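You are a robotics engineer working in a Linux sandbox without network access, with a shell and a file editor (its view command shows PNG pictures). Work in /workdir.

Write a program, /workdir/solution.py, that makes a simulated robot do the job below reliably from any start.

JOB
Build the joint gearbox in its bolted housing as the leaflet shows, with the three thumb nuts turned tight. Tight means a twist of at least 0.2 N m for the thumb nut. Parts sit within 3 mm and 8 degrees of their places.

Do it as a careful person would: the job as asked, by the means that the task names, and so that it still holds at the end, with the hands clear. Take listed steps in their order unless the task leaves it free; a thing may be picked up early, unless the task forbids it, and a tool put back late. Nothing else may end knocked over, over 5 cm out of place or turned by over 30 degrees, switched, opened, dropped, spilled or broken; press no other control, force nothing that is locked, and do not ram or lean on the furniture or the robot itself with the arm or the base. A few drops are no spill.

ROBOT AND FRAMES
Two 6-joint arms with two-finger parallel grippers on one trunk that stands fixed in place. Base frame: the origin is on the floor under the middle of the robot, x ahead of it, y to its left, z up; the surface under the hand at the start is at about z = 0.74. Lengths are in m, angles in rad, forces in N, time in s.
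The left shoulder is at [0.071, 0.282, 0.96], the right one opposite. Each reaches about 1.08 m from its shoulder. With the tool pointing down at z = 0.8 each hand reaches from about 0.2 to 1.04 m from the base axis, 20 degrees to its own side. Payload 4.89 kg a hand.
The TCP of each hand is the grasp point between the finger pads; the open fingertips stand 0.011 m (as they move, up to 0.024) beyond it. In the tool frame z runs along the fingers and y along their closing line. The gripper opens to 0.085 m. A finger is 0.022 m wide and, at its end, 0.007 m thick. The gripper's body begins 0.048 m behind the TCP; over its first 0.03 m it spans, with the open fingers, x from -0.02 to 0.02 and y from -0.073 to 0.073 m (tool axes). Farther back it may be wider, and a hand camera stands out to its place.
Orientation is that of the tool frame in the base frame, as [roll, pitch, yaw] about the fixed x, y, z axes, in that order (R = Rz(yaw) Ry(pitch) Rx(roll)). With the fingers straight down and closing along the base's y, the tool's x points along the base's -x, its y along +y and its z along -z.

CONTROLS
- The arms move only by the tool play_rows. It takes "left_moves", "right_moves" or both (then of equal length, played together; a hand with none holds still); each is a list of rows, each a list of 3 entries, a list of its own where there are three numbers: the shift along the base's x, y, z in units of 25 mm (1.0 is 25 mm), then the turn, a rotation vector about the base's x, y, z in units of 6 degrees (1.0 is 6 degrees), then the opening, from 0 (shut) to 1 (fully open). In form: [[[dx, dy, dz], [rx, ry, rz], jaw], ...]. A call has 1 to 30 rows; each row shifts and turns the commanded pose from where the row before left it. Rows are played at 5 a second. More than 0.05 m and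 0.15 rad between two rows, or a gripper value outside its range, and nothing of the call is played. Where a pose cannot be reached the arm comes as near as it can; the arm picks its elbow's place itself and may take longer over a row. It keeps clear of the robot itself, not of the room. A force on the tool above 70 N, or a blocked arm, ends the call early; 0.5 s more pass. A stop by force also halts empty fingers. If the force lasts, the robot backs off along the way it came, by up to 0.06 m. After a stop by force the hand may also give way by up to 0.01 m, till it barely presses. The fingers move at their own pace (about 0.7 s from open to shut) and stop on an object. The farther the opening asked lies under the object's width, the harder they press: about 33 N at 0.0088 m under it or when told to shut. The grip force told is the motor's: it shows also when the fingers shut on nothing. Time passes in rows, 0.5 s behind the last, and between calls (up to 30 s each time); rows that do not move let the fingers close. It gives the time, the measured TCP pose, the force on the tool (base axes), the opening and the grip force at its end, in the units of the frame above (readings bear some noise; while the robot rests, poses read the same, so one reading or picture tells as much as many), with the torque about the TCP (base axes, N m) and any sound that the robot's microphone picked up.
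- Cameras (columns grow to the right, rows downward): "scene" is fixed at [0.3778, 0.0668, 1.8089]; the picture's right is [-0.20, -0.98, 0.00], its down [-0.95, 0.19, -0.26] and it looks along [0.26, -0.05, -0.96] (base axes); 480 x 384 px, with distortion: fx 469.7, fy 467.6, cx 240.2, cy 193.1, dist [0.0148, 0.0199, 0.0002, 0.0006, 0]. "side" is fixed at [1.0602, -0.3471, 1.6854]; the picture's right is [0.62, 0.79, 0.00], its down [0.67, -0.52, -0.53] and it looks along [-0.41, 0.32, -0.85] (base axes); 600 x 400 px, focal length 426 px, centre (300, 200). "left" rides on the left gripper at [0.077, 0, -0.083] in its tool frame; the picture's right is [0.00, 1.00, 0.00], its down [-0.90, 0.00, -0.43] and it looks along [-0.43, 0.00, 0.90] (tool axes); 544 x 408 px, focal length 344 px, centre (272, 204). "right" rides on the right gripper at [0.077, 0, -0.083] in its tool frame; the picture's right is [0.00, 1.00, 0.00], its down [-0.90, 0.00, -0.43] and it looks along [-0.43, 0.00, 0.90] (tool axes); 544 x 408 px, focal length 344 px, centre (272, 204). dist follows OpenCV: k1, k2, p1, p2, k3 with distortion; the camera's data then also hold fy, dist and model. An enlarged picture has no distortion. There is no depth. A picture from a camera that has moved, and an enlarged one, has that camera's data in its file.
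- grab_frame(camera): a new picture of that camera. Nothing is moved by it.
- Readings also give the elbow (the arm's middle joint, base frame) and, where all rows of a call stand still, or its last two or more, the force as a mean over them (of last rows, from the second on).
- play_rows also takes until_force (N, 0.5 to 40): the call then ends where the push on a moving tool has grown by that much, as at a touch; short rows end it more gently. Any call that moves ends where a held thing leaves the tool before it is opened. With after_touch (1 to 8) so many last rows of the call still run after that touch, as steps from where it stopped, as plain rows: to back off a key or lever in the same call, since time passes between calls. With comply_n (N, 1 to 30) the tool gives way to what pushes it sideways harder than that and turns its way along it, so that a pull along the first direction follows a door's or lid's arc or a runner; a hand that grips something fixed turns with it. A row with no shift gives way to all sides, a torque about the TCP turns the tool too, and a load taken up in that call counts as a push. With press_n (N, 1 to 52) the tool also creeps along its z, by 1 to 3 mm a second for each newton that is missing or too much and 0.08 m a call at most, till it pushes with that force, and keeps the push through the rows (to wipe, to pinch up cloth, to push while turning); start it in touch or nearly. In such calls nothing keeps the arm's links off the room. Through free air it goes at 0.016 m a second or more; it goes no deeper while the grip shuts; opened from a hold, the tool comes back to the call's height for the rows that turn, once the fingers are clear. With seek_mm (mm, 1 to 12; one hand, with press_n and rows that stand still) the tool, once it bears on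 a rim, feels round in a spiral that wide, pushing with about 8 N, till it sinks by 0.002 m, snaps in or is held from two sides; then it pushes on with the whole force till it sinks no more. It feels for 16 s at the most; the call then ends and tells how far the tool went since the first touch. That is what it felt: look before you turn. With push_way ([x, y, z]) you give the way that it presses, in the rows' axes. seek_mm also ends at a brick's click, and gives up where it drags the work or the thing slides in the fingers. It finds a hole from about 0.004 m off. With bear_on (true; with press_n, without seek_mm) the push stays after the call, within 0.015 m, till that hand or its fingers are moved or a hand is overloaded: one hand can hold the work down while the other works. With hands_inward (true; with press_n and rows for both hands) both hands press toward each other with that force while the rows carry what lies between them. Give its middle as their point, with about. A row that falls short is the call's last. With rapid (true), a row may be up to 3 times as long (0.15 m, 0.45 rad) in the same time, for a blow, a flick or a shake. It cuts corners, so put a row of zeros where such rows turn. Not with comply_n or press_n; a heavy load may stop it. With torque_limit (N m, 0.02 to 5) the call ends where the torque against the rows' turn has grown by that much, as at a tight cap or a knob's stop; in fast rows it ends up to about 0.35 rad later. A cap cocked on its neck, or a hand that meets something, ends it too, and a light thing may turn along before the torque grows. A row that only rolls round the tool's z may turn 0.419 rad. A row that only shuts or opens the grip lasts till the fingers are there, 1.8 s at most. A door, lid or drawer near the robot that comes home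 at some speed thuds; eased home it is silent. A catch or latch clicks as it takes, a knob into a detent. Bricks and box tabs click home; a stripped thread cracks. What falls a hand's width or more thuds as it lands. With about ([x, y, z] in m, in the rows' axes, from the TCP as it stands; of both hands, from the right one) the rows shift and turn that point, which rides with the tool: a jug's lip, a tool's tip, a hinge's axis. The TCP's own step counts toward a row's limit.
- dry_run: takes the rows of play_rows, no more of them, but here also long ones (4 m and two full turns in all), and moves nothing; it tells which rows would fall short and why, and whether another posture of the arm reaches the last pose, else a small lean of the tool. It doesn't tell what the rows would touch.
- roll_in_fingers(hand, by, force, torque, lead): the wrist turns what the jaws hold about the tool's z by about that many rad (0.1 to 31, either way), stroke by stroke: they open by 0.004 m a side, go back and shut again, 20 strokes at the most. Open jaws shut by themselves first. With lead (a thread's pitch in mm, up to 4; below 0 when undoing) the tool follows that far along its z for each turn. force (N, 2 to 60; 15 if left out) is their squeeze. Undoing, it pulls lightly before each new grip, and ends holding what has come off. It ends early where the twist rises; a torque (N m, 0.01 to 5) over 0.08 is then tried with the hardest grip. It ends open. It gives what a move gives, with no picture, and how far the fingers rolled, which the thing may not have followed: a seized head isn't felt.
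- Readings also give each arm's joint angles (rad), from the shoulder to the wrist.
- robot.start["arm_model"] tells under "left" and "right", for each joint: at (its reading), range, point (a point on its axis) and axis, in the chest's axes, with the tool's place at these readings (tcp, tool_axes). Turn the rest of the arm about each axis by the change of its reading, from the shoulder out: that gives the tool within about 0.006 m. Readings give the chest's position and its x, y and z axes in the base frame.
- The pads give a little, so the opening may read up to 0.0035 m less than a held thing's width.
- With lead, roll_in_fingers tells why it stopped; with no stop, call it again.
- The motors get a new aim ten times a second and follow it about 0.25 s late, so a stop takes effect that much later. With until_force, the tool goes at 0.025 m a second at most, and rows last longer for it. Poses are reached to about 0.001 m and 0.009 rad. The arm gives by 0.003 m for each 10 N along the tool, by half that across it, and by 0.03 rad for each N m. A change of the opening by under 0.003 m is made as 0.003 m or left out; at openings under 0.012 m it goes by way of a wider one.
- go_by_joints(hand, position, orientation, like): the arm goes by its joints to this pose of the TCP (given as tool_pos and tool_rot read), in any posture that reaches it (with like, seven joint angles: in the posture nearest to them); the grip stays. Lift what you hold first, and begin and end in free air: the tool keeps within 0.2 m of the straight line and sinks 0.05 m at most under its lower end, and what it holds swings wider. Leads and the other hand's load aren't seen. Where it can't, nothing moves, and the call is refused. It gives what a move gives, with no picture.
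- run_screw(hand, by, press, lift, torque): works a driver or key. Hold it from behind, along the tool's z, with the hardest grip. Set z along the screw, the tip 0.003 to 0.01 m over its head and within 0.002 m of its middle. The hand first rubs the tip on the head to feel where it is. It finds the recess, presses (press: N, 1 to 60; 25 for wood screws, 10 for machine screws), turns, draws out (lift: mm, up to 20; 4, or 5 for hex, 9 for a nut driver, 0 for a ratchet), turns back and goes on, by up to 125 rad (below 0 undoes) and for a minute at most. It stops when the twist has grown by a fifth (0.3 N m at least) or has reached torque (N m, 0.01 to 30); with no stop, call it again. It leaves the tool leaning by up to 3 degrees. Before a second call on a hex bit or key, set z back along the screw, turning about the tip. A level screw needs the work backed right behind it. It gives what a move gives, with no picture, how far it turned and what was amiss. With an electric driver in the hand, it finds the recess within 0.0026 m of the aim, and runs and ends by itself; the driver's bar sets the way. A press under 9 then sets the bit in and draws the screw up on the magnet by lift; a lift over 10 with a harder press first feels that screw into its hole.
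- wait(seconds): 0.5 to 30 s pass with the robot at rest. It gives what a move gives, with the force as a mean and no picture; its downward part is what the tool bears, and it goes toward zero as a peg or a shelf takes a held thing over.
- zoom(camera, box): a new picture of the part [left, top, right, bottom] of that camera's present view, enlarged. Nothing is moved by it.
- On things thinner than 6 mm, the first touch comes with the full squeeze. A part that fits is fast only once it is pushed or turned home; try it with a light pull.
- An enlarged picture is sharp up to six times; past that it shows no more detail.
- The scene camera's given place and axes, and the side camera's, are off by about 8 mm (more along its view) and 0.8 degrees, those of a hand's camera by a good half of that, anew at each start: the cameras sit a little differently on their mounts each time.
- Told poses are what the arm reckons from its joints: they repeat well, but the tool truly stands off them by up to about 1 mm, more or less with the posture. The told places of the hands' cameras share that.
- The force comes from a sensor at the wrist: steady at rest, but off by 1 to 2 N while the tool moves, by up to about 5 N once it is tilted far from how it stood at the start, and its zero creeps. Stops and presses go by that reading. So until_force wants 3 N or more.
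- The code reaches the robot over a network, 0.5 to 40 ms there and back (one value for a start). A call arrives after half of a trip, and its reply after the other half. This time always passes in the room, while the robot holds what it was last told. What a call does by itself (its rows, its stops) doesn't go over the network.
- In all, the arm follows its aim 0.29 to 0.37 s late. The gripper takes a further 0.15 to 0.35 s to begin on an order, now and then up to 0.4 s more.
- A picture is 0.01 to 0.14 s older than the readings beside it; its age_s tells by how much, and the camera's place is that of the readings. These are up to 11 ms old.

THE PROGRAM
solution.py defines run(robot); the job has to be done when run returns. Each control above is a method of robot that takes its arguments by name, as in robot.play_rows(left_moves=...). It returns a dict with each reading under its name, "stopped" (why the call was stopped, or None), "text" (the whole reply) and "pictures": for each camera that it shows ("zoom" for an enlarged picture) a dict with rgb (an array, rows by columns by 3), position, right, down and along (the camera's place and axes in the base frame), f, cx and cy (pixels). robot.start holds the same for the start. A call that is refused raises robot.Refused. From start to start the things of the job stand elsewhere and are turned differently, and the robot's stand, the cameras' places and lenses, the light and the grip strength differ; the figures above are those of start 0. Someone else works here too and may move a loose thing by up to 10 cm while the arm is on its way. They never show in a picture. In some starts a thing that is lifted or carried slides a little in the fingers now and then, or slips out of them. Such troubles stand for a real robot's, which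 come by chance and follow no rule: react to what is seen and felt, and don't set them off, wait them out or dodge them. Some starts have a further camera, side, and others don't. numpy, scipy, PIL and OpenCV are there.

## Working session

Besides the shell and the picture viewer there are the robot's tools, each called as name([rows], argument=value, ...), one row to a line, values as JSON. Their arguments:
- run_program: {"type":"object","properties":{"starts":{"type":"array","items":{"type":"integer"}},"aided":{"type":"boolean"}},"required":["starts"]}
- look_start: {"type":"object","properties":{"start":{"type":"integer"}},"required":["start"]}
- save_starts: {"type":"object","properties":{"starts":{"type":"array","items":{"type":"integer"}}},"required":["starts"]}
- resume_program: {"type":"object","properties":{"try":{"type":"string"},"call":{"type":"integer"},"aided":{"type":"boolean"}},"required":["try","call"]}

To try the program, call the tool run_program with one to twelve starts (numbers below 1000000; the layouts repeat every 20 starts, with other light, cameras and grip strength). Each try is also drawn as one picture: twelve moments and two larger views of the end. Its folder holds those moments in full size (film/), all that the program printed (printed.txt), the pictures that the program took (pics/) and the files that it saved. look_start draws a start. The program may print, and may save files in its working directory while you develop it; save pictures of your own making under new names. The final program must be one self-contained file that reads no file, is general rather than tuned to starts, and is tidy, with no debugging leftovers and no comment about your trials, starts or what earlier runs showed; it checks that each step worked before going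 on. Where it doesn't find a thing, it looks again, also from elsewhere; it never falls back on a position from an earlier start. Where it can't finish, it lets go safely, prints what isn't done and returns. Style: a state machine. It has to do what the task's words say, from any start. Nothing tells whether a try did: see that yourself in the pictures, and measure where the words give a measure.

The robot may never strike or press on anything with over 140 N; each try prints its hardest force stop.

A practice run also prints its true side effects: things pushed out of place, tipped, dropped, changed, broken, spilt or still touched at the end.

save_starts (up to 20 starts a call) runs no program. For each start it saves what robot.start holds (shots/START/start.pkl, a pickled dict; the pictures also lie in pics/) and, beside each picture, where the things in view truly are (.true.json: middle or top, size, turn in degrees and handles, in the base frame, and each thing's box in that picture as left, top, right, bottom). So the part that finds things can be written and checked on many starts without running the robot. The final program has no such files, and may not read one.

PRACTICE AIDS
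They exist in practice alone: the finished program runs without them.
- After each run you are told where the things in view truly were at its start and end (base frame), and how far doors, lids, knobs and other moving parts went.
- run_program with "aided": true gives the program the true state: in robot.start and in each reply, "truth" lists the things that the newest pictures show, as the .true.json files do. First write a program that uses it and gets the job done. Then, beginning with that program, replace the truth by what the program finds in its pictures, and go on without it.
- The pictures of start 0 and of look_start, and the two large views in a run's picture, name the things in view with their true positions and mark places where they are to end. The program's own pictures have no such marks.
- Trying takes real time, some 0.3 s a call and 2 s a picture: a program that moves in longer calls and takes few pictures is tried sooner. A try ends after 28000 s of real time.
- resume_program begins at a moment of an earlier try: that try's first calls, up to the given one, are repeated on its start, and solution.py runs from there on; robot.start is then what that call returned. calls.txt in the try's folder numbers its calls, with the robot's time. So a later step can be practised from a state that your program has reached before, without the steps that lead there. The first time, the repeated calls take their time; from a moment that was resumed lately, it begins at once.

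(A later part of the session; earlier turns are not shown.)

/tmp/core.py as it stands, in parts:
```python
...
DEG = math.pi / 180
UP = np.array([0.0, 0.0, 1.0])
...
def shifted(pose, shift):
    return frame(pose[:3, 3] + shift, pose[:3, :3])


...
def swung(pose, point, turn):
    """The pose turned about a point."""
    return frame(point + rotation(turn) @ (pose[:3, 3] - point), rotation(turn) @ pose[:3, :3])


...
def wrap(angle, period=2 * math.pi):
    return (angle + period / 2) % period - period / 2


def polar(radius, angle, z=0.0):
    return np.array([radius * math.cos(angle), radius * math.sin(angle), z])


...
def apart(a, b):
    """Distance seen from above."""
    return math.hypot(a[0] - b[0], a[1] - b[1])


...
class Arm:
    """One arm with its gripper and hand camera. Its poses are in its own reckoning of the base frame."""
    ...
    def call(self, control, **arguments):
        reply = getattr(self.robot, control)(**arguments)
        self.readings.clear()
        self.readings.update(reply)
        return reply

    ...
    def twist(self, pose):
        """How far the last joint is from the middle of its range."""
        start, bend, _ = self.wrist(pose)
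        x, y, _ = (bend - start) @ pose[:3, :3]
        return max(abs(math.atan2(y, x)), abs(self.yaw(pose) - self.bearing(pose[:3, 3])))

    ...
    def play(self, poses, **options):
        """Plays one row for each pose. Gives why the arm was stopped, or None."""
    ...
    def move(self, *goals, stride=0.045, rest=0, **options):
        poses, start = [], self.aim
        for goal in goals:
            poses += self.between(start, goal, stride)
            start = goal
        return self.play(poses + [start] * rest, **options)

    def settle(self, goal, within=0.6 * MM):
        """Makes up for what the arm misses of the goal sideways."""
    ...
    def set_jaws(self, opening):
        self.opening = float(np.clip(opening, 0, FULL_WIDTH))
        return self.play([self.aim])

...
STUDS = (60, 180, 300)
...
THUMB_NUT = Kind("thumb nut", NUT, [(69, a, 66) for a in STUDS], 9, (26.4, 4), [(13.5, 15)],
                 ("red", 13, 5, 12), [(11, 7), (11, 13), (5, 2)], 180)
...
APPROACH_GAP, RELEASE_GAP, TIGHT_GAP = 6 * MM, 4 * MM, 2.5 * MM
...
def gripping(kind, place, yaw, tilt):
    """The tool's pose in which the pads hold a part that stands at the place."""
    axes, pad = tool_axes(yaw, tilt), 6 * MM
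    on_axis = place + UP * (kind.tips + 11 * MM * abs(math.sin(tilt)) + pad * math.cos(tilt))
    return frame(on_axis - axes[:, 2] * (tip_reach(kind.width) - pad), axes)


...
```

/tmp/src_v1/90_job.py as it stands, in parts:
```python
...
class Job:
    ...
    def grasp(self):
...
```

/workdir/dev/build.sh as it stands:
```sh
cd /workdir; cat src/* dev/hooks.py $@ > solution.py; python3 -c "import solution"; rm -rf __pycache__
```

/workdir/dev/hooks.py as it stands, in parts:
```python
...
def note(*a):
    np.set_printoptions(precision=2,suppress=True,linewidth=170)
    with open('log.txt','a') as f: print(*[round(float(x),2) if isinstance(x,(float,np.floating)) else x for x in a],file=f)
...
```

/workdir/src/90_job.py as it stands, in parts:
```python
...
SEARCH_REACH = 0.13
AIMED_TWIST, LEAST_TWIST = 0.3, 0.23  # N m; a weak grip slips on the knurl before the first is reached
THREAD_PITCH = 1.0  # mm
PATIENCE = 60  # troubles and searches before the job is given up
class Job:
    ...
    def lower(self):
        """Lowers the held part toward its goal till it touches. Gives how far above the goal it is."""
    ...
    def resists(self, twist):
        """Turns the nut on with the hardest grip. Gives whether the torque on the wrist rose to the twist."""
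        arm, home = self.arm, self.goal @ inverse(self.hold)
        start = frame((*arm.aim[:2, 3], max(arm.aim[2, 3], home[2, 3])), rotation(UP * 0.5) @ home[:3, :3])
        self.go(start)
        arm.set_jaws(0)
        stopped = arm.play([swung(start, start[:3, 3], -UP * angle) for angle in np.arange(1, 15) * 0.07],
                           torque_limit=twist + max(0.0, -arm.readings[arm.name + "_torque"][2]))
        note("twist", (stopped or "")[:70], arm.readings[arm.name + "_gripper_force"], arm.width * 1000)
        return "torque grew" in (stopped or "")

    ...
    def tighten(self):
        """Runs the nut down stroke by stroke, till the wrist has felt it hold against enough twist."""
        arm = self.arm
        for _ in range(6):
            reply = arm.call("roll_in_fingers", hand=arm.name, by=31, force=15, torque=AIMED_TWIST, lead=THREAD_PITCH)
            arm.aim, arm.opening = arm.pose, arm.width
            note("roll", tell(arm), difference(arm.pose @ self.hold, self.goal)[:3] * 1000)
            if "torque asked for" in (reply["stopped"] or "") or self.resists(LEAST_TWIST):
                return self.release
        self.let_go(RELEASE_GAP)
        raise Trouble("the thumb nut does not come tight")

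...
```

resume_program(try="030_start24", call=679, aided=true)

```text
start 24: the program ran to its end; ended at 2165 s after 251 calls; force stops 0; side effects: none; picture: runs/037_start24/film.png
truly, at the start (base frame, m): ring pin middle [0.515, 0.129, 0.76], turned 23.0 degrees; ring pin middle [0.56, 0.339, 0.76], turned 25.0 degrees; ring pin middle [0.444, 0.051, 0.76], turned 151.0 degrees; ring pin middle [0.689, 0.509, 0.76], turned 41.0 degrees; ring pin middle [0.603, 0.202, 0.76], turned 81.0 degrees; ring pin middle [0.524, 0.181, 0.76], turned 50.0 degrees; ring pin middle [0.473, 0.237, 0.76], turned -117.0 degrees; ring pin middle [0.52, 0.227, 0.76], turned -37.0 degrees; ring pin middle [0.731, 0.212, 0.76], turned -128.0 degrees; cam middle [0.52, 0.427, 0.75], turned 57.0 degrees; lobed disc middle [0.463, 0.324, 0.749], turned 176.0 degrees; output flange middle [0.512, -0.132, 0.764], turned -117.0 degrees; gearbox cover middle [0.672, -0.102, 0.749], turned -175.0 degrees; spacer middle [0.517, 0.0, 0.754], turned -49.0 degrees; spacer middle [0.546, 0.049, 0.754], turned -1.0 degrees; spacer middle [0.752, -0.298, 0.754], turned -53.0 degrees
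truly, at the end (base frame, m): ring pin middle [0.603, 0.092, 0.78], turned -37.0 degrees; ring pin middle [0.619, 0.064, 0.78], turned 34.0 degrees; ring pin middle [0.609, 0.124, 0.78], turned -127.0 degrees; lobed disc middle [0.65, 0.097, 0.781], turned 91.0 degrees; output flange middle [0.65, 0.1, 0.798], turned 90.0 degrees; gearbox cover middle [0.661, 0.094, 0.809], turned 150.0 degrees; spacer middle [0.71, 0.065, 0.786], turned -109.0 degrees; spacer middle [0.591, 0.066, 0.786], turned 29.0 degrees; spacer middle [0.65, 0.169, 0.786], turned 37.0 degrees; thumb nut middle [0.71, 0.066, 0.814], turned -57.0 degrees; thumb nut middle [0.59, 0.066, 0.814], turned -2.0 degrees; thumb nut middle [0.65, 0.169, 0.814], turned 169.0 degrees; pin holder middle [0.68, 0.3, 0.747], turned -90.0 degrees; leaflet middle [0.956, 0.217, 0.873], turned -101.0 degrees
noise [0.1, 0.1, 0.09, 0.11, 0.07, 0.08, 0.09, 0.08] 21.7
60 loosened (False, -62, -0.02)
[(0.06, True, -26, 0.01), (0.1, True, -22, -0.08), (0.15, True, -16, -0.13), (0.2, True, -11, -0.13), (0.25, True, -5, -0.02), (0.3, False, 1, 0.1), (0.35, False, 3, 0.13)]
180 loosened (False, -48, 0.04)
[(0.06, True, -24, 0.01), (0.1, True, -20, -0.1), (0.15, True, -10, -0.06), (0.2, True, -9, -0.09), (0.25, True, -4, -0.12), (0.3, True, -1, -0.01), (0.35, False, 2, 0.16)]
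300 loosened (False, -66, -0.03)
[(0.06, True, -21, -0.01), (0.1, True, -22, -0.11), (0.15, True, -17, -0.11), (0.2, True, -12, -0.16), (0.25, True, -4, -0.05), (0.3, False, 0, 0.15), (0.35, False, 4, 0.16)]
```

```bash
cd /workdir; ls runs | tail -40 | tr '\n' ' '; echo; ls runs/031_start40; grep -rhoE "twist.{0,120}" runs/*/printed.txt | awk '{print $(NF-1)}' | sort -n | uniq -c | head -40; grep -h "roll" runs/0[12]*/printed.txt | cut -c1-330 | tail -8; cat dev/hooks.py
```

```text
020_start17 020_start3 021_start27 021_start28 021_start29 021_start30 022_start31 022_start32 022_start33 022_start34 023_start31 024_start31 025_start31 026_start31 027_start24 027_start35 027_start36 027_start37 028_start24 028_start35 028_start36 028_start37 029_start35 030_start24 031_start40 031_start41 031_start42 031_start43 031_start44 031_start45 031_start46 031_start47 031_start48 031_start49 032_start40 033_start24 034_start24 035_start40 036_start40 037_start24 
calls.txt
film
film.png
pics
printed.txt
solution.py
      3 asked
roll tq [0.02 0.16 0.  ] F [ 1.2 -0.1 -0.6] w 0.0404 g 0.0 j7 -1.841 z 0.8357 the twist at the wrist rose to the torque asked for
['fingers rolled: 8.378', 'strokes: 8', 'stopped: the twist at the wrist rose to the torque asked for']
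roll tq 0.0 w 0.0404 j7 -1.936 the twist at the wrist rose to the torque asked for

import pickle as _pk, time as _tm
_n=[0]
def note(*a):
    np.set_printoptions(precision=2,suppress=True,linewidth=170)
    with open('log.txt','a') as f: print(*[round(float(x),2) if isinstance(x,(float,np.floating)) else x for x in a],file=f)
def _slim(o):
    if isinstance(o,View):
        return {'view':1,'rgb':cv2.imencode('.png',o.rgb.astype(np.uint8))[1],'camera':o.camera,'tool':o.tool,'width':o.width,'focal':o.focal,'centre':o.centre,'dist':o.distortion}
    if isinstance(o,(list,tuple)): return [_slim(x) for x in o]
    return o
def keep(tag,o):
    _n[0]+=1
    with open('kept.pkl','ab') as f: _pk.dump((tag,_slim(o)),f)
def tell(arm):
    return [r for r in arm.readings['text'].split('\n') if not r.startswith(('left_','right_','chest','time')) and 'joints allow' not in r]
def dump(room):
    return {'housing':room.housing,'rack':room.rack,'leaflet':room.leaflet,'edge':room.edge,'loose':[(t.kind.name,t.pose) for t in room.loose],'built':[(t.kind.name,t.pose) for t in room.built]}
_bs=Job.begin_search
def _begin(self,kind,place):
    keep('check',(kind.name,{'room':dump(self.room),'arm':self.arm.name,'lost':kind.name,'place':np.array(place),'time':self.arm.readings['time'],
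        'pics':{k:{'f':p['f'],'cx':p['cx'],'cy':p['cy'],'shape':p['rgb'].shape} for k,p in self.robot.start['pictures'].items()},
        'arms':{a.name:{'mount':a.mount,'housing':a.housing,'bias':a.bias,'pictures':a.pictures} for a in self.arms}}))
    return _bs(self,kind,place)
Job.begin_search=_begin
Arm.force=property(lambda s: np.array(s.readings.get(s.name+"_mean force",s.readings[s.name+"_force"])))
```

```bash
cd /workdir; ls runs/030_start24 runs/028_start35; for f in runs/*/log.txt; do g=$(grep -h "^twist" $f | awk '{print $(NF-1)}' | sort -u | tr '\n' ' '); n=$(grep -c "^roll" $f); [ "$n" != 0 ] && echo "$f rolls $n grips: $g"; done | tail -60; grep -h "^roll\|^twist" runs/030_start24/log.txt | cut -c1-420
```

```text
runs/028_start35:
calls.txt
film
film.png
kept.pkl
log.txt
pics
printed.txt
solution.py

runs/030_start24:
calls.txt
film
film.png
kept.pkl
log.txt
pics
printed.txt
solution.py
runs/012_start1/log.txt rolls 9 grips: 
runs/012_start2/log.txt rolls 9 grips: 
runs/012_start3/log.txt rolls 9 grips: 
runs/012_start4/log.txt rolls 9 grips: 
runs/012_start5/log.txt rolls 9 grips: 
runs/012_start6/log.txt rolls 9 grips: 
runs/012_start7/log.txt rolls 9 grips: 
runs/012_start8/log.txt rolls 9 grips: 
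runs/013_start10/log.txt rolls 9 grips: 
runs/013_start11/log.txt rolls 9 grips: 
runs/013_start14/log.txt rolls 9 grips: 
runs/013_start15/log.txt rolls 9 grips: 
runs/013_start16/log.txt rolls 9 grips: 
runs/013_start19/log.txt rolls 11 grips: 
runs/014_start21/log.txt rolls 9 grips: 
runs/017_start23/log.txt rolls 9 grips: 
runs/017_start24/log.txt rolls 18 grips: 
runs/017_start26/log.txt rolls 9 grips: 
runs/021_start28/log.txt rolls 8 grips: 39.5 39.8 39.9 40.0 
runs/022_start33/log.txt rolls 8 grips: 25.3 25.7 25.9 26.1 26.6 
runs/022_start34/log.txt rolls 7 grips: 43.3 43.5 43.9 44.0 44.1 
runs/026_start31/log.txt rolls 7 grips: 33.6 33.7 33.8 34.0 34.2 
runs/028_start35/log.txt rolls 7 grips: 28.6 29.1 29.2 
runs/028_start36/log.txt rolls 7 grips: 40.4 40.6 40.8 
runs/028_start37/log.txt rolls 7 grips: 20.5 20.8 21.0 21.3 
runs/030_start24/log.txt rolls 8 grips: 21.7 21.8 21.9 22.1 
roll ['fingers rolled: 18.326', 'strokes: 7'] [-0.21  0.22  3.47]
twist  21.8 26.8
roll ['fingers rolled: 17.802', 'strokes: 7'] [-0.22  0.06  0.67]
twist  21.7 26.0
roll ['fingers rolled: 10.193', 'strokes: 10', 'stopped: the twist at the wrist rose to the torque asked for'] [0.02 0.04 0.47]
roll ['fingers rolled: 17.279', 'strokes: 7'] [-0.42 -0.32  2.88]
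twist  22.1 26.8
roll ['fingers rolled: 16.755', 'strokes: 6'] [0.14 0.66 0.18]
twist  21.9 26.0
roll ['fingers rolled: 4.782', 'strokes: 5', 'stopped: the twist at the wrist rose to the torque asked for'] [-0.49  0.13 -0.83]
roll ['fingers rolled: 19.373', 'strokes: 7'] [0.14 0.79 2.71]
twist  21.8 26.0
roll ['fingers rolled: 18.85', 'strokes: 7'] [ 0.18  0.4  -0.09]
twist stopped in row 3 (right hand): the torque grew by the amount asked; th 21.9 26.4
```

```bash
cd /workdir; cat > dev/twist3.py <<'EOF'

def run(robot):
    r=robot.wait(seconds=0.5); rd=dict(r)
    arm=Arm.__new__(Arm); arm.robot,arm.name,arm.readings,arm.side=robot,'right',rd,-1
    arm.base=np.array([0.06,-0.42,0.96]); arm.bias=np.zeros(3); arm.aim=arm.pose; arm.opening=0.04
    def things(c):
        t=robot.grab_frame(camera=c)['truth']; return t['things'] if isinstance(t,dict) else t
    def angle(p):
        for c in ('right','scene'):
            out=[x['yaw'] for x in things(c) if 'nut' in x['name'] and apart(x['centre'],p)<.01]
            if out: return out[0]
    nuts=[np.array(x['centre']) for x in things('scene') if 'nut' in x['name']]
    print('nuts',nuts)
    for c in nuts:
        p=c-UP*THUMB_NUT.height/2
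        tool=gripping(THUMB_NUT,p,0.3,0.0); arm.opening=0.05
        arm.move(shifted(tool,UP*.08),rest=1); first=angle(p)
        def stroke(by,step,**o):
            arm.opening=0.036; arm.move(tool,stride=.02,rest=1); arm.settle(tool)
            arm.set_jaws(0); arm.play([arm.aim]); start=arm.aim; g=rd['right_gripper_force']
            s=arm.play([swung(start,start[:3,3],-UP*t) for t in np.arange(1,round(abs(by)/step)+1)*step*np.sign(by)],**o)
            snd=[l for l in rd['text'].split('\n') if 'sound' in l.lower() or 'crack' in l.lower()]
            arm.set_jaws(0.036); arm.move(shifted(arm.aim,UP*.08)); arm.opening=0.05; arm.move(shifted(tool,UP*.08),rest=1)
            return (bool(s),round(wrap(first-angle(p),360)),*snd)+((g,) if not o else ())
        if MODE=='strip':
            print('on',[(lim,*stroke(0.6,0.02,torque_limit=lim)) for lim in (0.35,0.4,0.45,0.5,0.55,0.6,0.7)],[stroke(1.4,0.1) for _ in range(3)])
            print('back',stroke(-1.5,0.05),[(lim,*stroke(1.2,0.04,torque_limit=lim)) for lim in (0.2,0.4,0.4)])
        else:
            print('loosened',stroke(-1.3,0.05),[(lim,*stroke(1.3,0.02,torque_limit=lim)) for lim in (0.1,0.15,0.2,0.25,0.3,0.35,0.4)])
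EOF
(echo; echo "MODE='strip'"; cat dev/twist3.py) > /tmp/x.py; sh dev/build.sh /tmp/x.py; tail -1 runs/022_start34/calls.txt; tail -1 runs/028_start37/calls.txt; tail -3 runs/022_start34/printed.txt; grep -n "def play" -A32 src/*.py | cut -d- -f3- | head -60
```

```text
480 1174.2 s play_rows
657 1613.1 s play_rows
Trouble in carry: PRACTICE DROP
The gearbox is built, and its thumb nuts are tight.
src/40_arm.py:92:    def play(self, poses, **options):
        """Plays one row for each pose. Gives why the arm was stopped, or None."""
        rows = []
        for pose in poses:
            step = difference(pose, self.aim)
            rows.append([(step[:3] / ROW_SHIFT).tolist(), (step[3:] / ROW_TURN).tolist(), self.opening / FULL_WIDTH])
            self.aim = pose
        for first in range(0, len(rows), 30):
            reply = self.call("play_rows", **{self.name + "_moves": rows[first:first + 30]}, **options)
            if reply["stopped"] or "out of reach" in reply["text"]:
                self.aim = self.pose
                return reply["stopped"] or "out of reach"
        return None

    def move(self, *goals, stride=0.045, rest=0, **options):
        poses, start = [], self.aim
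        for goal in goals:
            poses += self.between(start, goal, stride)
            start = goal
        return self.play(poses + [start] * rest, **options)

    def settle(self, goal, within=0.6 * MM):
        """Makes up for what the arm misses of the goal sideways."""
        for _ in range(3):
            error = difference(goal, self.pose)
            wrong = np.abs(error) > (within, within, 1.0 * MM, 0.0065, 0.0065, 0.0065)
            if not wrong.any():
                break
            self.aim = nudged(goal, -error * wrong)
            self.move(goal, rest=1)

    def set_jaws(self, opening):
        self.opening = float(np.clip(opening, 0, FULL_WIDTH))
```

resume_program(try="022_start34", call=480, aided=true)

```text
start 34: the program ran to its end; ended at 1175 s after 2 calls; force stops 0; side effects: none; picture: runs/038_start34/film.png
truly, at the start (base frame, m): ring pin middle [0.558, 0.504, 0.76], turned 34.0 degrees; ring pin middle [0.74, 0.214, 0.76], turned -56.0 degrees; ring pin middle [0.749, 0.427, 0.76], turned 36.0 degrees; ring pin middle [0.771, 0.364, 0.76], turned -39.0 degrees; ring pin middle [0.523, 0.227, 0.76], turned 173.0 degrees; ring pin middle [0.647, -0.002, 0.76], turned 39.0 degrees; ring pin middle [0.558, 0.28, 0.76], turned 118.0 degrees; ring pin middle [0.75, 0.153, 0.76], turned 64.0 degrees; ring pin middle [0.522, 0.289, 0.76], turned -15.0 degrees; cam middle [0.507, 0.177, 0.75], turned -63.0 degrees; lobed disc middle [0.531, 0.377, 0.749], turned 50.0 degrees; output flange middle [0.501, 0.085, 0.764], turned 46.0 degrees; gearbox cover middle [0.671, -0.146, 0.748], turned 99.0 degrees; spacer middle [0.78, -0.041, 0.754], turned 92.0 degrees; spacer middle [0.563, -0.079, 0.754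], turned 82.0 degrees; spacer middle [0.56, -0.203, 0.754], turned -121.0 degrees
truly, at the end (base frame, m): ring pin middle [0.667, 0.145, 0.78], turned -6.0 degrees; ring pin middle [0.65, 0.052, 0.78], turned -67.0 degrees; ring pin middle [0.697, 0.091, 0.78], turned -14.0 degrees; ring pin middle [0.619, 0.063, 0.78], turned -70.0 degrees; ring pin middle [0.634, 0.145, 0.78], turned -157.0 degrees; ring pin middle [0.603, 0.092, 0.78], turned 39.0 degrees; ring pin middle [0.692, 0.124, 0.78], turned 108.0 degrees; ring pin middle [0.681, 0.063, 0.78], turned 94.0 degrees; ring pin middle [0.609, 0.124, 0.78], turned -35.0 degrees; cam middle [0.65, 0.097, 0.782], turned -91.0 degrees; lobed disc middle [0.65, 0.097, 0.781], turned -44.0 degrees; output flange middle [0.65, 0.1, 0.798], turned 45.0 degrees; gearbox cover middle [0.661, 0.094, 0.809], turned 150.0 degrees; spacer middle [0.651, 0.169, 0.786], turned 161.0 degrees; spacer middle [0.59, 0.065, 0.786], turned 141.0 degrees; spacer middle [0.709, 0.065, 0.786], turned -161.0 degrees
nuts []
```

```bash
cd /workdir; python3 - <<'EOF'
s=open('dev/twist3.py').read()
s=s.replace("nuts=[np.array(x['centre']) for x in things('scene') if 'nut' in x['name']]","mid=[x['centre'] for x in things('scene') if 'flange' in x['name']][0]; nuts=[np.r_[mid[:2],0.74]+polar(0.069,(a-90)*DEG,0.066+THUMB_NUT.height/2) for a in STUDS]")
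open('dev/twist3.py','w').write(s)
EOF
(echo; echo "MODE='strip'"; cat dev/twist3.py) > /tmp/x.py; sh dev/build.sh /tmp/x.py
```

```text
(no output)
```

resume_program(try="022_start34", call=480, aided=true)

```text
start 34: the program ran to its end; ended at 1761 s after 361 calls; force stops 0; side effects: none; picture: runs/039_start34/film.png
truly, at the start (base frame, m): ring pin middle [0.558, 0.504, 0.76], turned 34.0 degrees; ring pin middle [0.74, 0.214, 0.76], turned -56.0 degrees; ring pin middle [0.749, 0.427, 0.76], turned 36.0 degrees; ring pin middle [0.771, 0.364, 0.76], turned -39.0 degrees; ring pin middle [0.523, 0.227, 0.76], turned 173.0 degrees; ring pin middle [0.647, -0.002, 0.76], turned 39.0 degrees; ring pin middle [0.558, 0.28, 0.76], turned 118.0 degrees; ring pin middle [0.75, 0.153, 0.76], turned 64.0 degrees; ring pin middle [0.522, 0.289, 0.76], turned -15.0 degrees; cam middle [0.507, 0.177, 0.75], turned -63.0 degrees; lobed disc middle [0.531, 0.377, 0.749], turned 50.0 degrees; output flange middle [0.501, 0.085, 0.764], turned 46.0 degrees; gearbox cover middle [0.671, -0.146, 0.748], turned 99.0 degrees; spacer middle [0.78, -0.041, 0.754], turned 92.0 degrees; spacer middle [0.563, -0.079, 0.754], turned 82.0 degrees; spacer middle [0.56, -0.203, 0.754], turned -121.0 degrees
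truly, at the end (base frame, m): ring pin middle [0.667, 0.145, 0.78], turned -6.0 degrees; ring pin middle [0.619, 0.063, 0.78], turned -70.0 degrees; ring pin middle [0.634, 0.145, 0.78], turned -157.0 degrees; ring pin middle [0.603, 0.092, 0.78], turned 39.0 degrees; ring pin middle [0.692, 0.124, 0.78], turned 108.0 degrees; ring pin middle [0.609, 0.124, 0.78], turned -35.0 degrees; lobed disc middle [0.65, 0.097, 0.781], turned -44.0 degrees; output flange middle [0.65, 0.1, 0.798], turned 45.0 degrees; gearbox cover middle [0.661, 0.094, 0.809], turned 150.0 degrees; spacer middle [0.651, 0.169, 0.786], turned 161.0 degrees; spacer middle [0.59, 0.065, 0.786], turned 141.0 degrees; spacer middle [0.709, 0.065, 0.786], turned -161.0 degrees; thumb nut middle [0.59, 0.066, 0.814], turned -29.0 degrees; thumb nut middle [0.71, 0.066, 0.814], turned -172.0 degrees; thumb nut middle [0.65, 0.169, 0.814], turned 147.0 degrees; pin holder middle [0.68, 0.3, 0.747], turned -90.0 degrees
nuts [array([0.70975575, 0.0655    , 0.8135    ]), array([0.65  , 0.169 , 0.8135]), array([0.59024425, 0.0655    , 0.8135    ])]
on [(0.35, True, 1), (0.4, True, 2), (0.45, True, 4), (0.5, True, 8), (0.55, True, 13), (0.6, False, 17), (0.7, False, 20)] [(False, 20, 43.7), (False, 21, 43.9), (False, 22, 43.6)]
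back (False, -63, 43.7) [(0.2, True, -14), (0.4, True, 10), (0.4, True, 14)]
on [(0.35, True, 0), (0.4, True, 3), (0.45, True, 6), (0.5, True, 10), (0.55, True, 13), (0.6, False, 18), (0.7, False, 21)] [(False, 21, 43.8), (False, 22, 43.7), (False, 23, 44.0)]
back (False, -54, 44.2) [(0.2, True, -13), (0.4, True, 3), (0.4, True, 4)]
on [(0.35, True, 10), (0.4, True, 22), (0.45, True, 22), (0.5, True, 23), (0.55, True, 25), (0.6, True, 29), (0.7, False, 32)] [(False, 33, 43.7), (False, 34, 43.7), (False, 35, 44.1)]
back (False, -35, 43.7) [(0.2, True, -4), (0.4, True, 16), (0.4, True, 18)]
```

```bash
cd /workdir; grep -h "^roll\|^twist" runs/028_start37/log.txt | cut -c1-200; grep -n "RELEASE_GAP =\|APPROACH_GAP\b.*=\|^THUMB_NUT" src/*.py | head; sed -n '/def set_jaws/,/def look/p' src/40_arm.py; sed -n '/^class Arm/,/def play/p' src/40_arm.py | head -70
cat > dev/twist4.py <<'EOF'

def run(robot):
    r=robot.wait(seconds=0.5); rd=dict(r)
    arm=Arm.__new__(Arm); arm.robot,arm.name,arm.readings,arm.side=robot,'right',rd,-1
    arm.base=np.array([0.06,-0.42,0.96]); arm.bias=np.zeros(3); arm.aim=arm.pose; arm.opening=0.04
    def things(c):
        t=robot.grab_frame(camera=c)['truth']; return t['things'] if isinstance(t,dict) else t
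    def angle(p):
        for c in ('right','scene'):
            out=[x['yaw'] for x in things(c) if 'nut' in x['name'] and apart(x['centre'],p)<.01]
            if out: return out[0]
    mid=[x['centre'] for x in things('scene') if 'flange' in x['name']][0]
    for a in STUDS:
        p=np.r_[mid[:2],0.74]+polar(0.069,(a-90)*DEG,0.066)
        tool=gripping(THUMB_NUT,p,0.3,0.0); arm.opening=0.05
        arm.move(shifted(tool,UP*.08),rest=1); first=angle(p)
        def stroke(by,step,**o):
            arm.opening=0.036; arm.move(tool,stride=.02,rest=1); arm.settle(tool)
            free=rd['right_torque'][2]
            arm.set_jaws(0); start=arm.aim; held=rd['right_torque'][2]
            s=arm.play([swung(start,start[:3,3],-UP*t) for t in np.arange(1,round(abs(by)/step)+1)*step*np.sign(by)],**o)
            arm.set_jaws(0.036); arm.move(shifted(arm.aim,UP*.08)); arm.opening=0.05; arm.move(shifted(tool,UP*.08),rest=1)
            return (free,held,(s or '')[11:17],round(wrap(first-angle(p),360)))
        print('on',[(lim,*stroke(0.98,0.07,torque_limit=lim)) for lim in (0.42,0.23,0.23,0.23,0.26,0.26,0.29,0.29)])
        print('loosened',stroke(-1.3,0.05),[(lim,*stroke(1.3,0.02,torque_limit=lim)) for lim in (0.06,0.1,0.15,0.2,0.25,0.3)])
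EOF
sh dev/build.sh dev/twist4.py
```

```text
roll ['fingers rolled: 18.326', 'strokes: 7'] [-0.39  0.11  3.58]
twist  20.5 25.9
roll ['fingers rolled: 17.977', 'strokes: 7'] [-1.18 -1.04  0.79]
twist stopped in row 14 (right hand): the torque grew by the amount asked; t 20.5 25.9
roll ['fingers rolled: 17.453', 'strokes: 7'] [-0.12  0.26  3.56]
twist  20.8 26.6
roll ['fingers rolled: 16.93', 'strokes: 6'] [-0.14  0.11  2.26]
twist  21.3 26.6
roll ['fingers rolled: 6.056', 'strokes: 7', 'stopped: the twist at the wrist rose to the torque asked for'] [-0.27  0.45  2.46]
roll ['fingers rolled: 19.373', 'strokes: 7'] [-0.19 -0.29  2.72]
twist  21.0 25.9
roll ['fingers rolled: 18.588', 'strokes: 8'] [ 0.39 -0.75  0.23]
twist stopped in row 9 (right hand): the torque grew by the amount asked; th 20.8 26.3
src/60_parts.py:34:THUMB_NUT = Kind("thumb nut", NUT, [(69, a, 66) for a in STUDS], 9, (26.4, 4), [(13.5, 15)],
src/80_plan.py:4:APPROACH_GAP, RELEASE_GAP, TIGHT_GAP = 6 * MM, 4 * MM, 2.5 * MM
    def set_jaws(self, opening):
        self.opening = float(np.clip(opening, 0, FULL_WIDTH))
        return self.play([self.aim])

    def view(self, picture):
        tool = camera_pose(picture) @ inverse(MOUNT)
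        self.pictures += 1
        self.bias = self.bias + (self.pose[:3, 3] - tool[:3, 3]) / min(self.pictures, 6)
        return View(picture, tool @ self.mount, tool, self.width)

    def look(self):
class Arm:
    """One arm with its gripper and hand camera. Its poses are in its own reckoning of the base frame."""

    def __init__(self, robot, name, readings):
        self.robot, self.name, self.readings = robot, name, readings
        self.side = 1 if name == "left" else -1
        self.base = np.add(robot.start["chest position"], robot.start["arm_model"][name]["point"][0])
        self.mount = MOUNT
        self.bias, self.pictures = np.zeros(3), 0
        self.housing = None
        self.aim = self.pose
        self.opening = min(self.width, FULL_WIDTH)

    @property
    def pose(self):
        axes = Rotation.from_euler("xyz", self.readings[self.name + "_tool_rot"]).as_matrix()
        return frame(self.readings[self.name + "_tool_pos"] - self.bias, axes)

    @property
    def width(self):
        return self.readings[self.name + "_width"]

    def call(self, control, **arguments):
        reply = getattr(self.robot, control)(**arguments)
        self.readings.update(reply)
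        return reply

    def bearing(self, point):
        """The tool's yaw at which the wrist is in the middle of its range."""
        offset = math.asin(min(1.0, SIDE_OFFSET / apart(point, self.base)))
        return math.atan2(point[1] - self.base[1], point[0] - self.base[0]) + self.side * offset

    def yaw(self, pose):
        middle = self.bearing(pose[:3, 3])
        return middle + wrap(yaw_of(pose[:3, :3] @ tool_axes(0)) - middle)

    def wrist(self, pose):
        """Where the wrist's two links lie: from the hand's end to the bend between them and on to the forearm."""
        start = pose[:3, 3] - HAND_LENGTH * pose[:3, 2]
        across = polar(1, self.bearing(start) + math.pi / 2)
        bend = start - WRIST_LINK * unit(np.cross(pose[:3, 2], across))
        return start, bend, bend + self.side * SIDE_OFFSET * across

    def stretch(self, pose):
        """How far the upper arm and the forearm have to reach for the pose."""
        return float(np.linalg.norm(self.wrist(pose)[2] - self.base))

    def twist(self, pose):
        """How far the last joint is from the middle of its range."""
        start, bend, _ = self.wrist(pose)
        x, y, _ = (bend - start) @ pose[:3, :3]
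        return max(abs(math.atan2(y, x)), abs(self.yaw(pose) - self.bearing(pose[:3, 3])))

    def reaches(self, pose):
        room_to_fold = min(apart(point, self.base) for point in (pose[:3, 3], self.wrist(pose)[0])) > 0.24
        return room_to_fold and 0.15 < self.stretch(pose) < STRETCH and self.twist(pose) < WRIST_LIMIT

    def balls(self, pose, width):
        """Rows of place and radius that cover the hand and the wrist at the pose."""
        return np.vstack([placed(pose, hand_balls(round(width, 3))), np.c_[self.wrist(pose)[1:], [WRIST_RADIUS] * 2]])

    def looking_at(self, point, distance, yaw=0.0, tilt=0.0, high=0.0):
        """The tool's pose that shows the point so high above the picture's middle, leaning if the reach asks it."""
        outward = polar(1, self.bearing(point) - math.pi / 2)
        for lean in np.arange(0, 1, 0.05):
            axes = rotation(outward * lean) @ tool_axes(yaw, tilt)
            pose = frame(point - axes @ apply(MOUNT, (0, -high * distance, distance)), axes)
            if self.stretch(pose) < STRETCH - 0.01:
                break
```

resume_program(try="028_start37", call=657, aided=true)

```text
start 37: the program crashed; ended at 1631 s after 14 calls; force stops 0; side effects: none; picture: runs/040_start37/film.png
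truly, at the start (base frame, m): ring pin middle [0.5, -0.015, 0.76], turned 128.0 degrees; ring pin middle [0.567, 0.282, 0.76], turned -161.0 degrees; ring pin middle [0.663, 0.363, 0.76], turned 111.0 degrees; ring pin middle [0.683, 0.431, 0.76], turned 131.0 degrees; ring pin middle [0.551, 0.236, 0.76], turned 59.0 degrees; ring pin middle [0.553, -0.159, 0.76], turned -159.0 degrees; ring pin middle [0.765, 0.054, 0.76], turned 29.0 degrees; ring pin middle [0.527, 0.389, 0.76], turned 174.0 degrees; ring pin middle [0.446, 0.217, 0.76], turned 134.0 degrees; cam middle [0.524, 0.195, 0.75], turned -168.0 degrees; lobed disc middle [0.507, 0.091, 0.749], turned 145.0 degrees; output flange middle [0.477, -0.209, 0.764], turned -118.0 degrees; gearbox cover middle [0.673, -0.159, 0.749], turned -100.0 degrees; spacer middle [0.585, -0.294, 0.754], turned -132.0 degrees; spacer middle [0.482, -0.077, 0.754], turned -13.0 degrees; spacer middle [0.853, -0.169, 0.754], turned 84.0 degrees
truly, at the end (base frame, m): ring pin middle [0.619, 0.013, 0.78], turned 138.0 degrees; ring pin middle [0.633, 0.095, 0.78], turned -145.0 degrees; ring pin middle [0.697, 0.041, 0.78], turned 62.0 degrees; ring pin middle [0.65, 0.002, 0.78], turned 92.0 degrees; ring pin middle [0.692, 0.074, 0.78], turned 49.0 degrees; ring pin middle [0.681, 0.013, 0.78], turned -149.0 degrees; ring pin middle [0.603, 0.041, 0.78], turned 79.0 degrees; ring pin middle [0.666, 0.095, 0.78], turned 144.0 degrees; ring pin middle [0.609, 0.074, 0.78], turned 124.0 degrees; cam middle [0.65, 0.047, 0.782], turned -89.0 degrees; lobed disc middle [0.65, 0.048, 0.781], turned 90.0 degrees; output flange middle [0.65, 0.05, 0.798], turned -90.0 degrees; gearbox cover middle [0.651, 0.062, 0.809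], turned -90.0 degrees; spacer middle [0.71, 0.016, 0.786], turned -162.0 degrees; spacer middle [0.65, 0.119, 0.786], turned 72.0 degrees; spacer middle [0.59, 0.015, 0.786], turned 104.0 degrees
Traceback (most recent call last):
  File "solution.py", line 2056, in run
    print('on',[(lim,*stroke(0.98,0.07,torque_limit=lim)) for lim in (0.42,0.23,0.23,0.23,0.26,0.26,0.29,0.29)])
                      ~~~~~~^^^^^^^^^^^^^^^^^^^^^^^^^^^^
  File "solution.py", line 2055, in stroke
    return (free,held,(s or '')[11:17],round(wrap(first-angle(p),360)))
                                                  ~~~~~^~~~~~~~~
TypeError: unsupported operand type(s) for -: 'NoneType' and 'NoneType'
```

```bash
cd /workdir; cat runs/040_start37/calls.txt | tail -16; ls runs/040_start37/pics | tail; grep -h "seated" runs/028_start37/log.txt | tail -4; cat runs/028_start37/printed.txt | tail
```

```text
656 1608.7 s zoom
657 1613.1 s play_rows
658 1614.2 s wait
659 1614.2 s grab_frame
660 1617.9 s play_rows
661 1617.9 s grab_frame
662 1618.0 s grab_frame
663 1619.7 s play_rows
664 1620.7 s play_rows
665 1622.0 s play_rows
666 1626.7 s play_rows
667 1628.0 s play_rows
668 1629.0 s play_rows
669 1631.3 s play_rows
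670 1631.3 s grab_frame
671 1631.4 s grab_frame
721_scene.json
721_scene.png
723_right.json
723_right.png
724_scene.json
724_scene.png
732_right.json
732_right.png
733_scene.json
733_scene.png
seated 0.75 0.76
seated 0.17 0.89
seated 0.8 0.94
seated 0.98 0.94
Trouble in find_housing: the housing does not show
Trouble in calibrate: the housing is not where it seemed to be
Trouble in carry: PRACTICE DROP
Trouble in carry: PRACTICE DROP
Trouble in carry: PRACTICE DROP
The gearbox is built, and its thumb nuts are tight.
```

View /workdir/runs/040_start37/film.png

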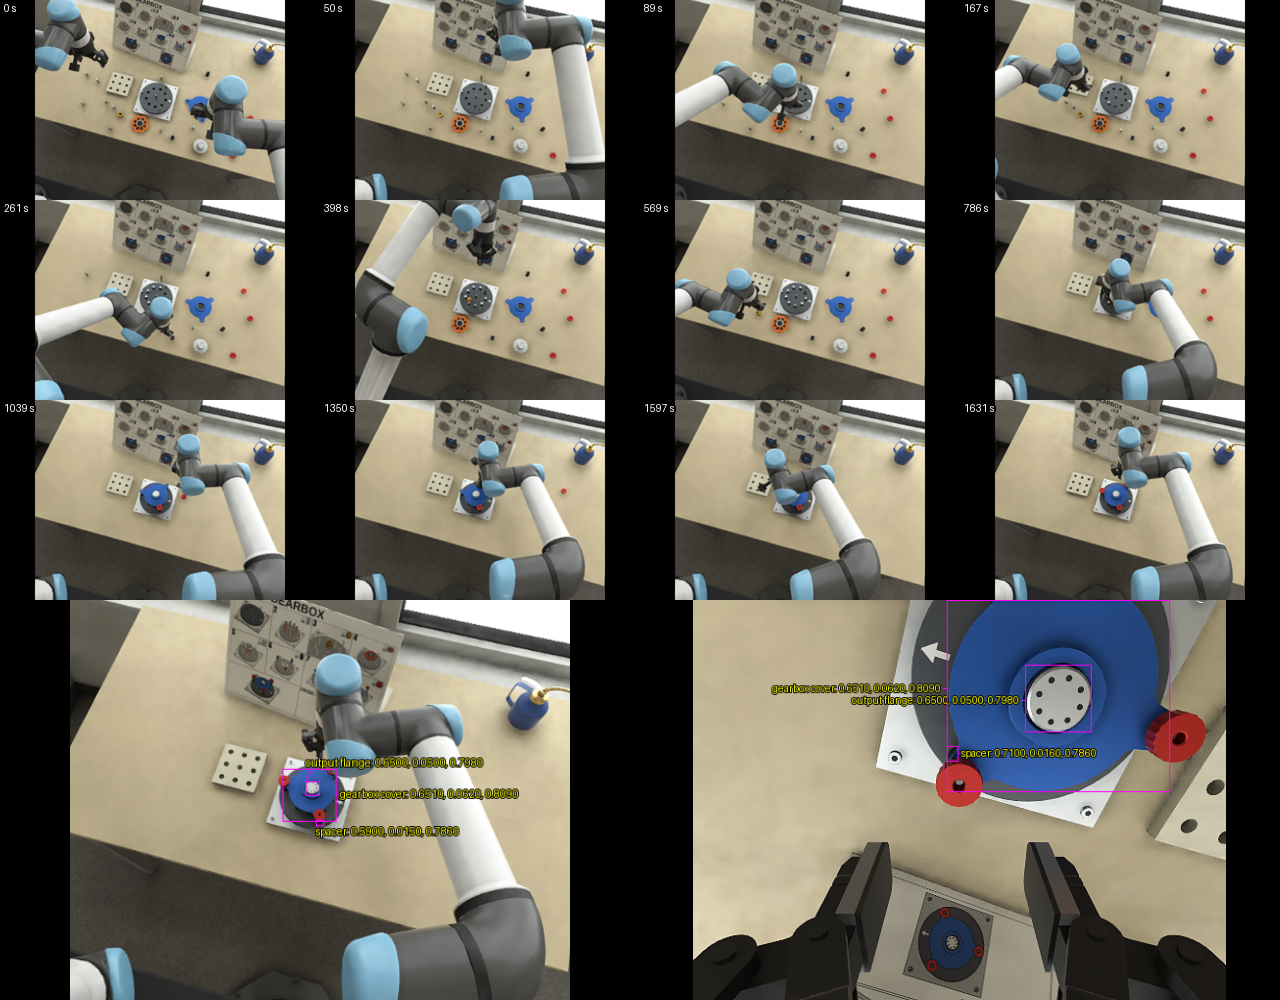

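```bash
cd /workdir; python3 - <<'EOF'
s=open('dev/twist4.py').read()
s=s.replace("            if out: return out[0]\n","            if out: return out[0]\n        return 0\n")
s=s.replace("""            arm.set_jaws(0.036); arm.move(shifted(arm.aim,UP*.08)); arm.opening=0.05; arm.move(shifted(tool,UP*.08),rest=1)
            return (free,held,(s or '')[11:17],round(wrap(first-angle(p),360)))""","""            arm.set_jaws(0.036)
            return (free,held,(s or '')[11:17])""")
s=s.replace("for lim in (0.06,0.1,0.15,0.2,0.25,0.3)])","for lim in (0.06,0.1,0.15,0.2,0.25,0.3)]); arm.move(shifted(arm.aim,UP*.08))")
open('dev/twist4.py','w').write(s)
EOF
sh dev/build.sh dev/twist4.py
```

```text
(no output)
```

resume_program(try="028_start37", call=657, aided=true)

```text
start 37: the program ran to its end; ended at 2014 s after 214 calls; force stops 0; side effects: none; picture: runs/041_start37/film.png
truly, at the start (base frame, m): ring pin middle [0.5, -0.015, 0.76], turned 128.0 degrees; ring pin middle [0.567, 0.282, 0.76], turned -161.0 degrees; ring pin middle [0.663, 0.363, 0.76], turned 111.0 degrees; ring pin middle [0.683, 0.431, 0.76], turned 131.0 degrees; ring pin middle [0.551, 0.236, 0.76], turned 59.0 degrees; ring pin middle [0.553, -0.159, 0.76], turned -159.0 degrees; ring pin middle [0.765, 0.054, 0.76], turned 29.0 degrees; ring pin middle [0.527, 0.389, 0.76], turned 174.0 degrees; ring pin middle [0.446, 0.217, 0.76], turned 134.0 degrees; cam middle [0.524, 0.195, 0.75], turned -168.0 degrees; lobed disc middle [0.507, 0.091, 0.749], turned 145.0 degrees; output flange middle [0.477, -0.209, 0.764], turned -118.0 degrees; gearbox cover middle [0.673, -0.159, 0.749], turned -100.0 degrees; spacer middle [0.585, -0.294, 0.754], turned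 -132.0 degrees; spacer middle [0.482, -0.077, 0.754], turned -13.0 degrees; spacer middle [0.853, -0.169, 0.754], turned 84.0 degrees
truly, at the end (base frame, m): ring pin middle [0.633, 0.095, 0.78], turned -145.0 degrees; ring pin middle [0.603, 0.041, 0.78], turned 79.0 degrees; ring pin middle [0.609, 0.074, 0.78], turned 124.0 degrees; lobed disc middle [0.65, 0.048, 0.781], turned 90.0 degrees; output flange middle [0.65, 0.05, 0.798], turned -90.0 degrees; gearbox cover middle [0.651, 0.062, 0.809], turned -90.0 degrees; spacer middle [0.65, 0.119, 0.786], turned 72.0 degrees; spacer middle [0.59, 0.015, 0.786], turned 103.0 degrees; thumb nut middle [0.71, 0.016, 0.814], turned 47.0 degrees; thumb nut middle [0.65, 0.119, 0.814], turned -96.0 degrees; thumb nut middle [0.59, 0.016, 0.814], turned 108.0 degrees; pin holder middle [0.68, 0.25, 0.747], turned -90.0 degrees; leaflet middle [0.955, 0.147, 0.873], turned -98.0 degrees
on [(0.42, 0.0, 0.02, ''), (0.23, -0.02, -0.01, 'row 7 '), (0.23, -0.01, -0.02, 'row 7 '), (0.23, -0.03, 0.01, 'row 7 '), (0.26, -0.02, 0.0, 'row 7 '), (0.26, -0.01, 0.02, 'row 7 '), (0.29, -0.03, -0.02, ''), (0.29, -0.03, 0.01, 'row 14')]
loosened (-0.02, -0.02, '') [(0.06, -0.01, -0.02, 'row 19'), (0.1, -0.03, -0.02, 'row 14'), (0.15, -0.01, 0.01, 'row 10'), (0.2, 0.0, 0.0, 'row 9 '), (0.25, -0.01, -0.03, 'row 12'), (0.3, 0.0, 0.0, 'row 18')]
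on [(0.42, -0.03, -0.08, ''), (0.23, -0.02, -0.02, 'row 4 '), (0.23, -0.02, -0.09, 'row 4 '), (0.23, -0.03, -0.06, 'row 3 '), (0.26, -0.04, -0.08, 'row 4 '), (0.26, -0.02, -0.02, 'row 5 '), (0.29, -0.01, -0.06, 'row 5 '), (0.29, -0.02, -0.08, 'row 5 ')]
loosened (-0.02, -0.05, '') [(0.06, 0.0, 0.0, 'row 16'), (0.1, -0.02, -0.04, 'row 10'), (0.15, -0.01, -0.01, 'row 17'), (0.2, -0.02, 0.01, 'row 5 '), (0.25, -0.01, 0.02, ''), (0.3, -0.01, -0.05, 'row 11')]
on [(0.42, -0.01, -0.02, ''), (0.23, -0.01, -0.02, 'row 7 '), (0.23, -0.02, 0.06, 'row 7 '), (0.23, -0.03, -0.01, 'row 8 '), (0.26, 0.0, 0.01, 'row 8 '), (0.26, -0.02, -0.05, 'row 8 '), (0.29, -0.02, 0.01, 'row 8 '), (0.29, 0.01, 0.06, 'row 8 ')]
loosened (-0.02, 0.02, '') [(0.06, -0.01, 0.01, 'row 25'), (0.1, -0.01, -0.01, 'row 10'), (0.15, -0.04, 0.01, 'row 8 '), (0.2, -0.02, -0.02, 'row 8 '), (0.25, -0.02, 0.01, 'row 12'), (0.3, -0.01, 0.02, 'row 16')]
```

```bash
cd /workdir; python3 - <<'EOF'
p='src/90_job.py'; s=open(p).read()
def sub(a,b):
    global s
    assert s.count(a)==1,a
    s=s.replace(a,b)
sub("AIMED_TWIST, LEAST_TWIST = 0.3, 0.23  # N m; a weak grip slips on the knurl before the first is reached\n",
    "LEAST_TWIST, ROLL_TWIST, FIRM_TWIST = 0.23, 0.3, 0.4  # N m; a weak grip slips on the knurl short of the last\n")
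sub('''        """Turns the nut on with the hardest grip. Gives whether the torque on the wrist rose to the twist."""''',
    '''        """Gives the nut one stroke with the hardest grip. Tells whether the torque on the wrist rose to the twist."""''')
sub('''        note("twist", (stopped or "")[:70], arm.readings[arm.name + "_gripper_force"], arm.width * 1000)
''','''        note("twist", twist, (stopped or "")[:70], arm.readings[arm.name + "_gripper_force"], arm.width * 1000)
        arm.set_jaws(self.grasp.width + 2 * RELEASE_GAP)
''')
sub('''        """Runs the nut down stroke by stroke, till the wrist has felt it hold against enough twist."""
        arm = self.arm
        for _ in range(6):
            reply = arm.call("roll_in_fingers", hand=arm.name, by=31, force=15, torque=AIMED_TWIST, lead=THREAD_PITCH)
''','''        """Runs the nut down till the wrist has felt it hold against enough twist, and gives it a firm last stroke."""
        arm = self.arm
        for _ in range(8):
            arm.call("roll_in_fingers", hand=arm.name, by=31, force=15, torque=ROLL_TWIST, lead=THREAD_PITCH)
''')
sub('''            if "torque asked for" in (reply["stopped"] or "") or self.resists(LEAST_TWIST):
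                return self.release
''','''            if self.resists(LEAST_TWIST):
                self.resists(FIRM_TWIST)
                return self.release
''')
open(p,'w').write(s)
EOF
sh dev/build.sh; awk 'length>120' src/*.py
```

```text
(no output)
```

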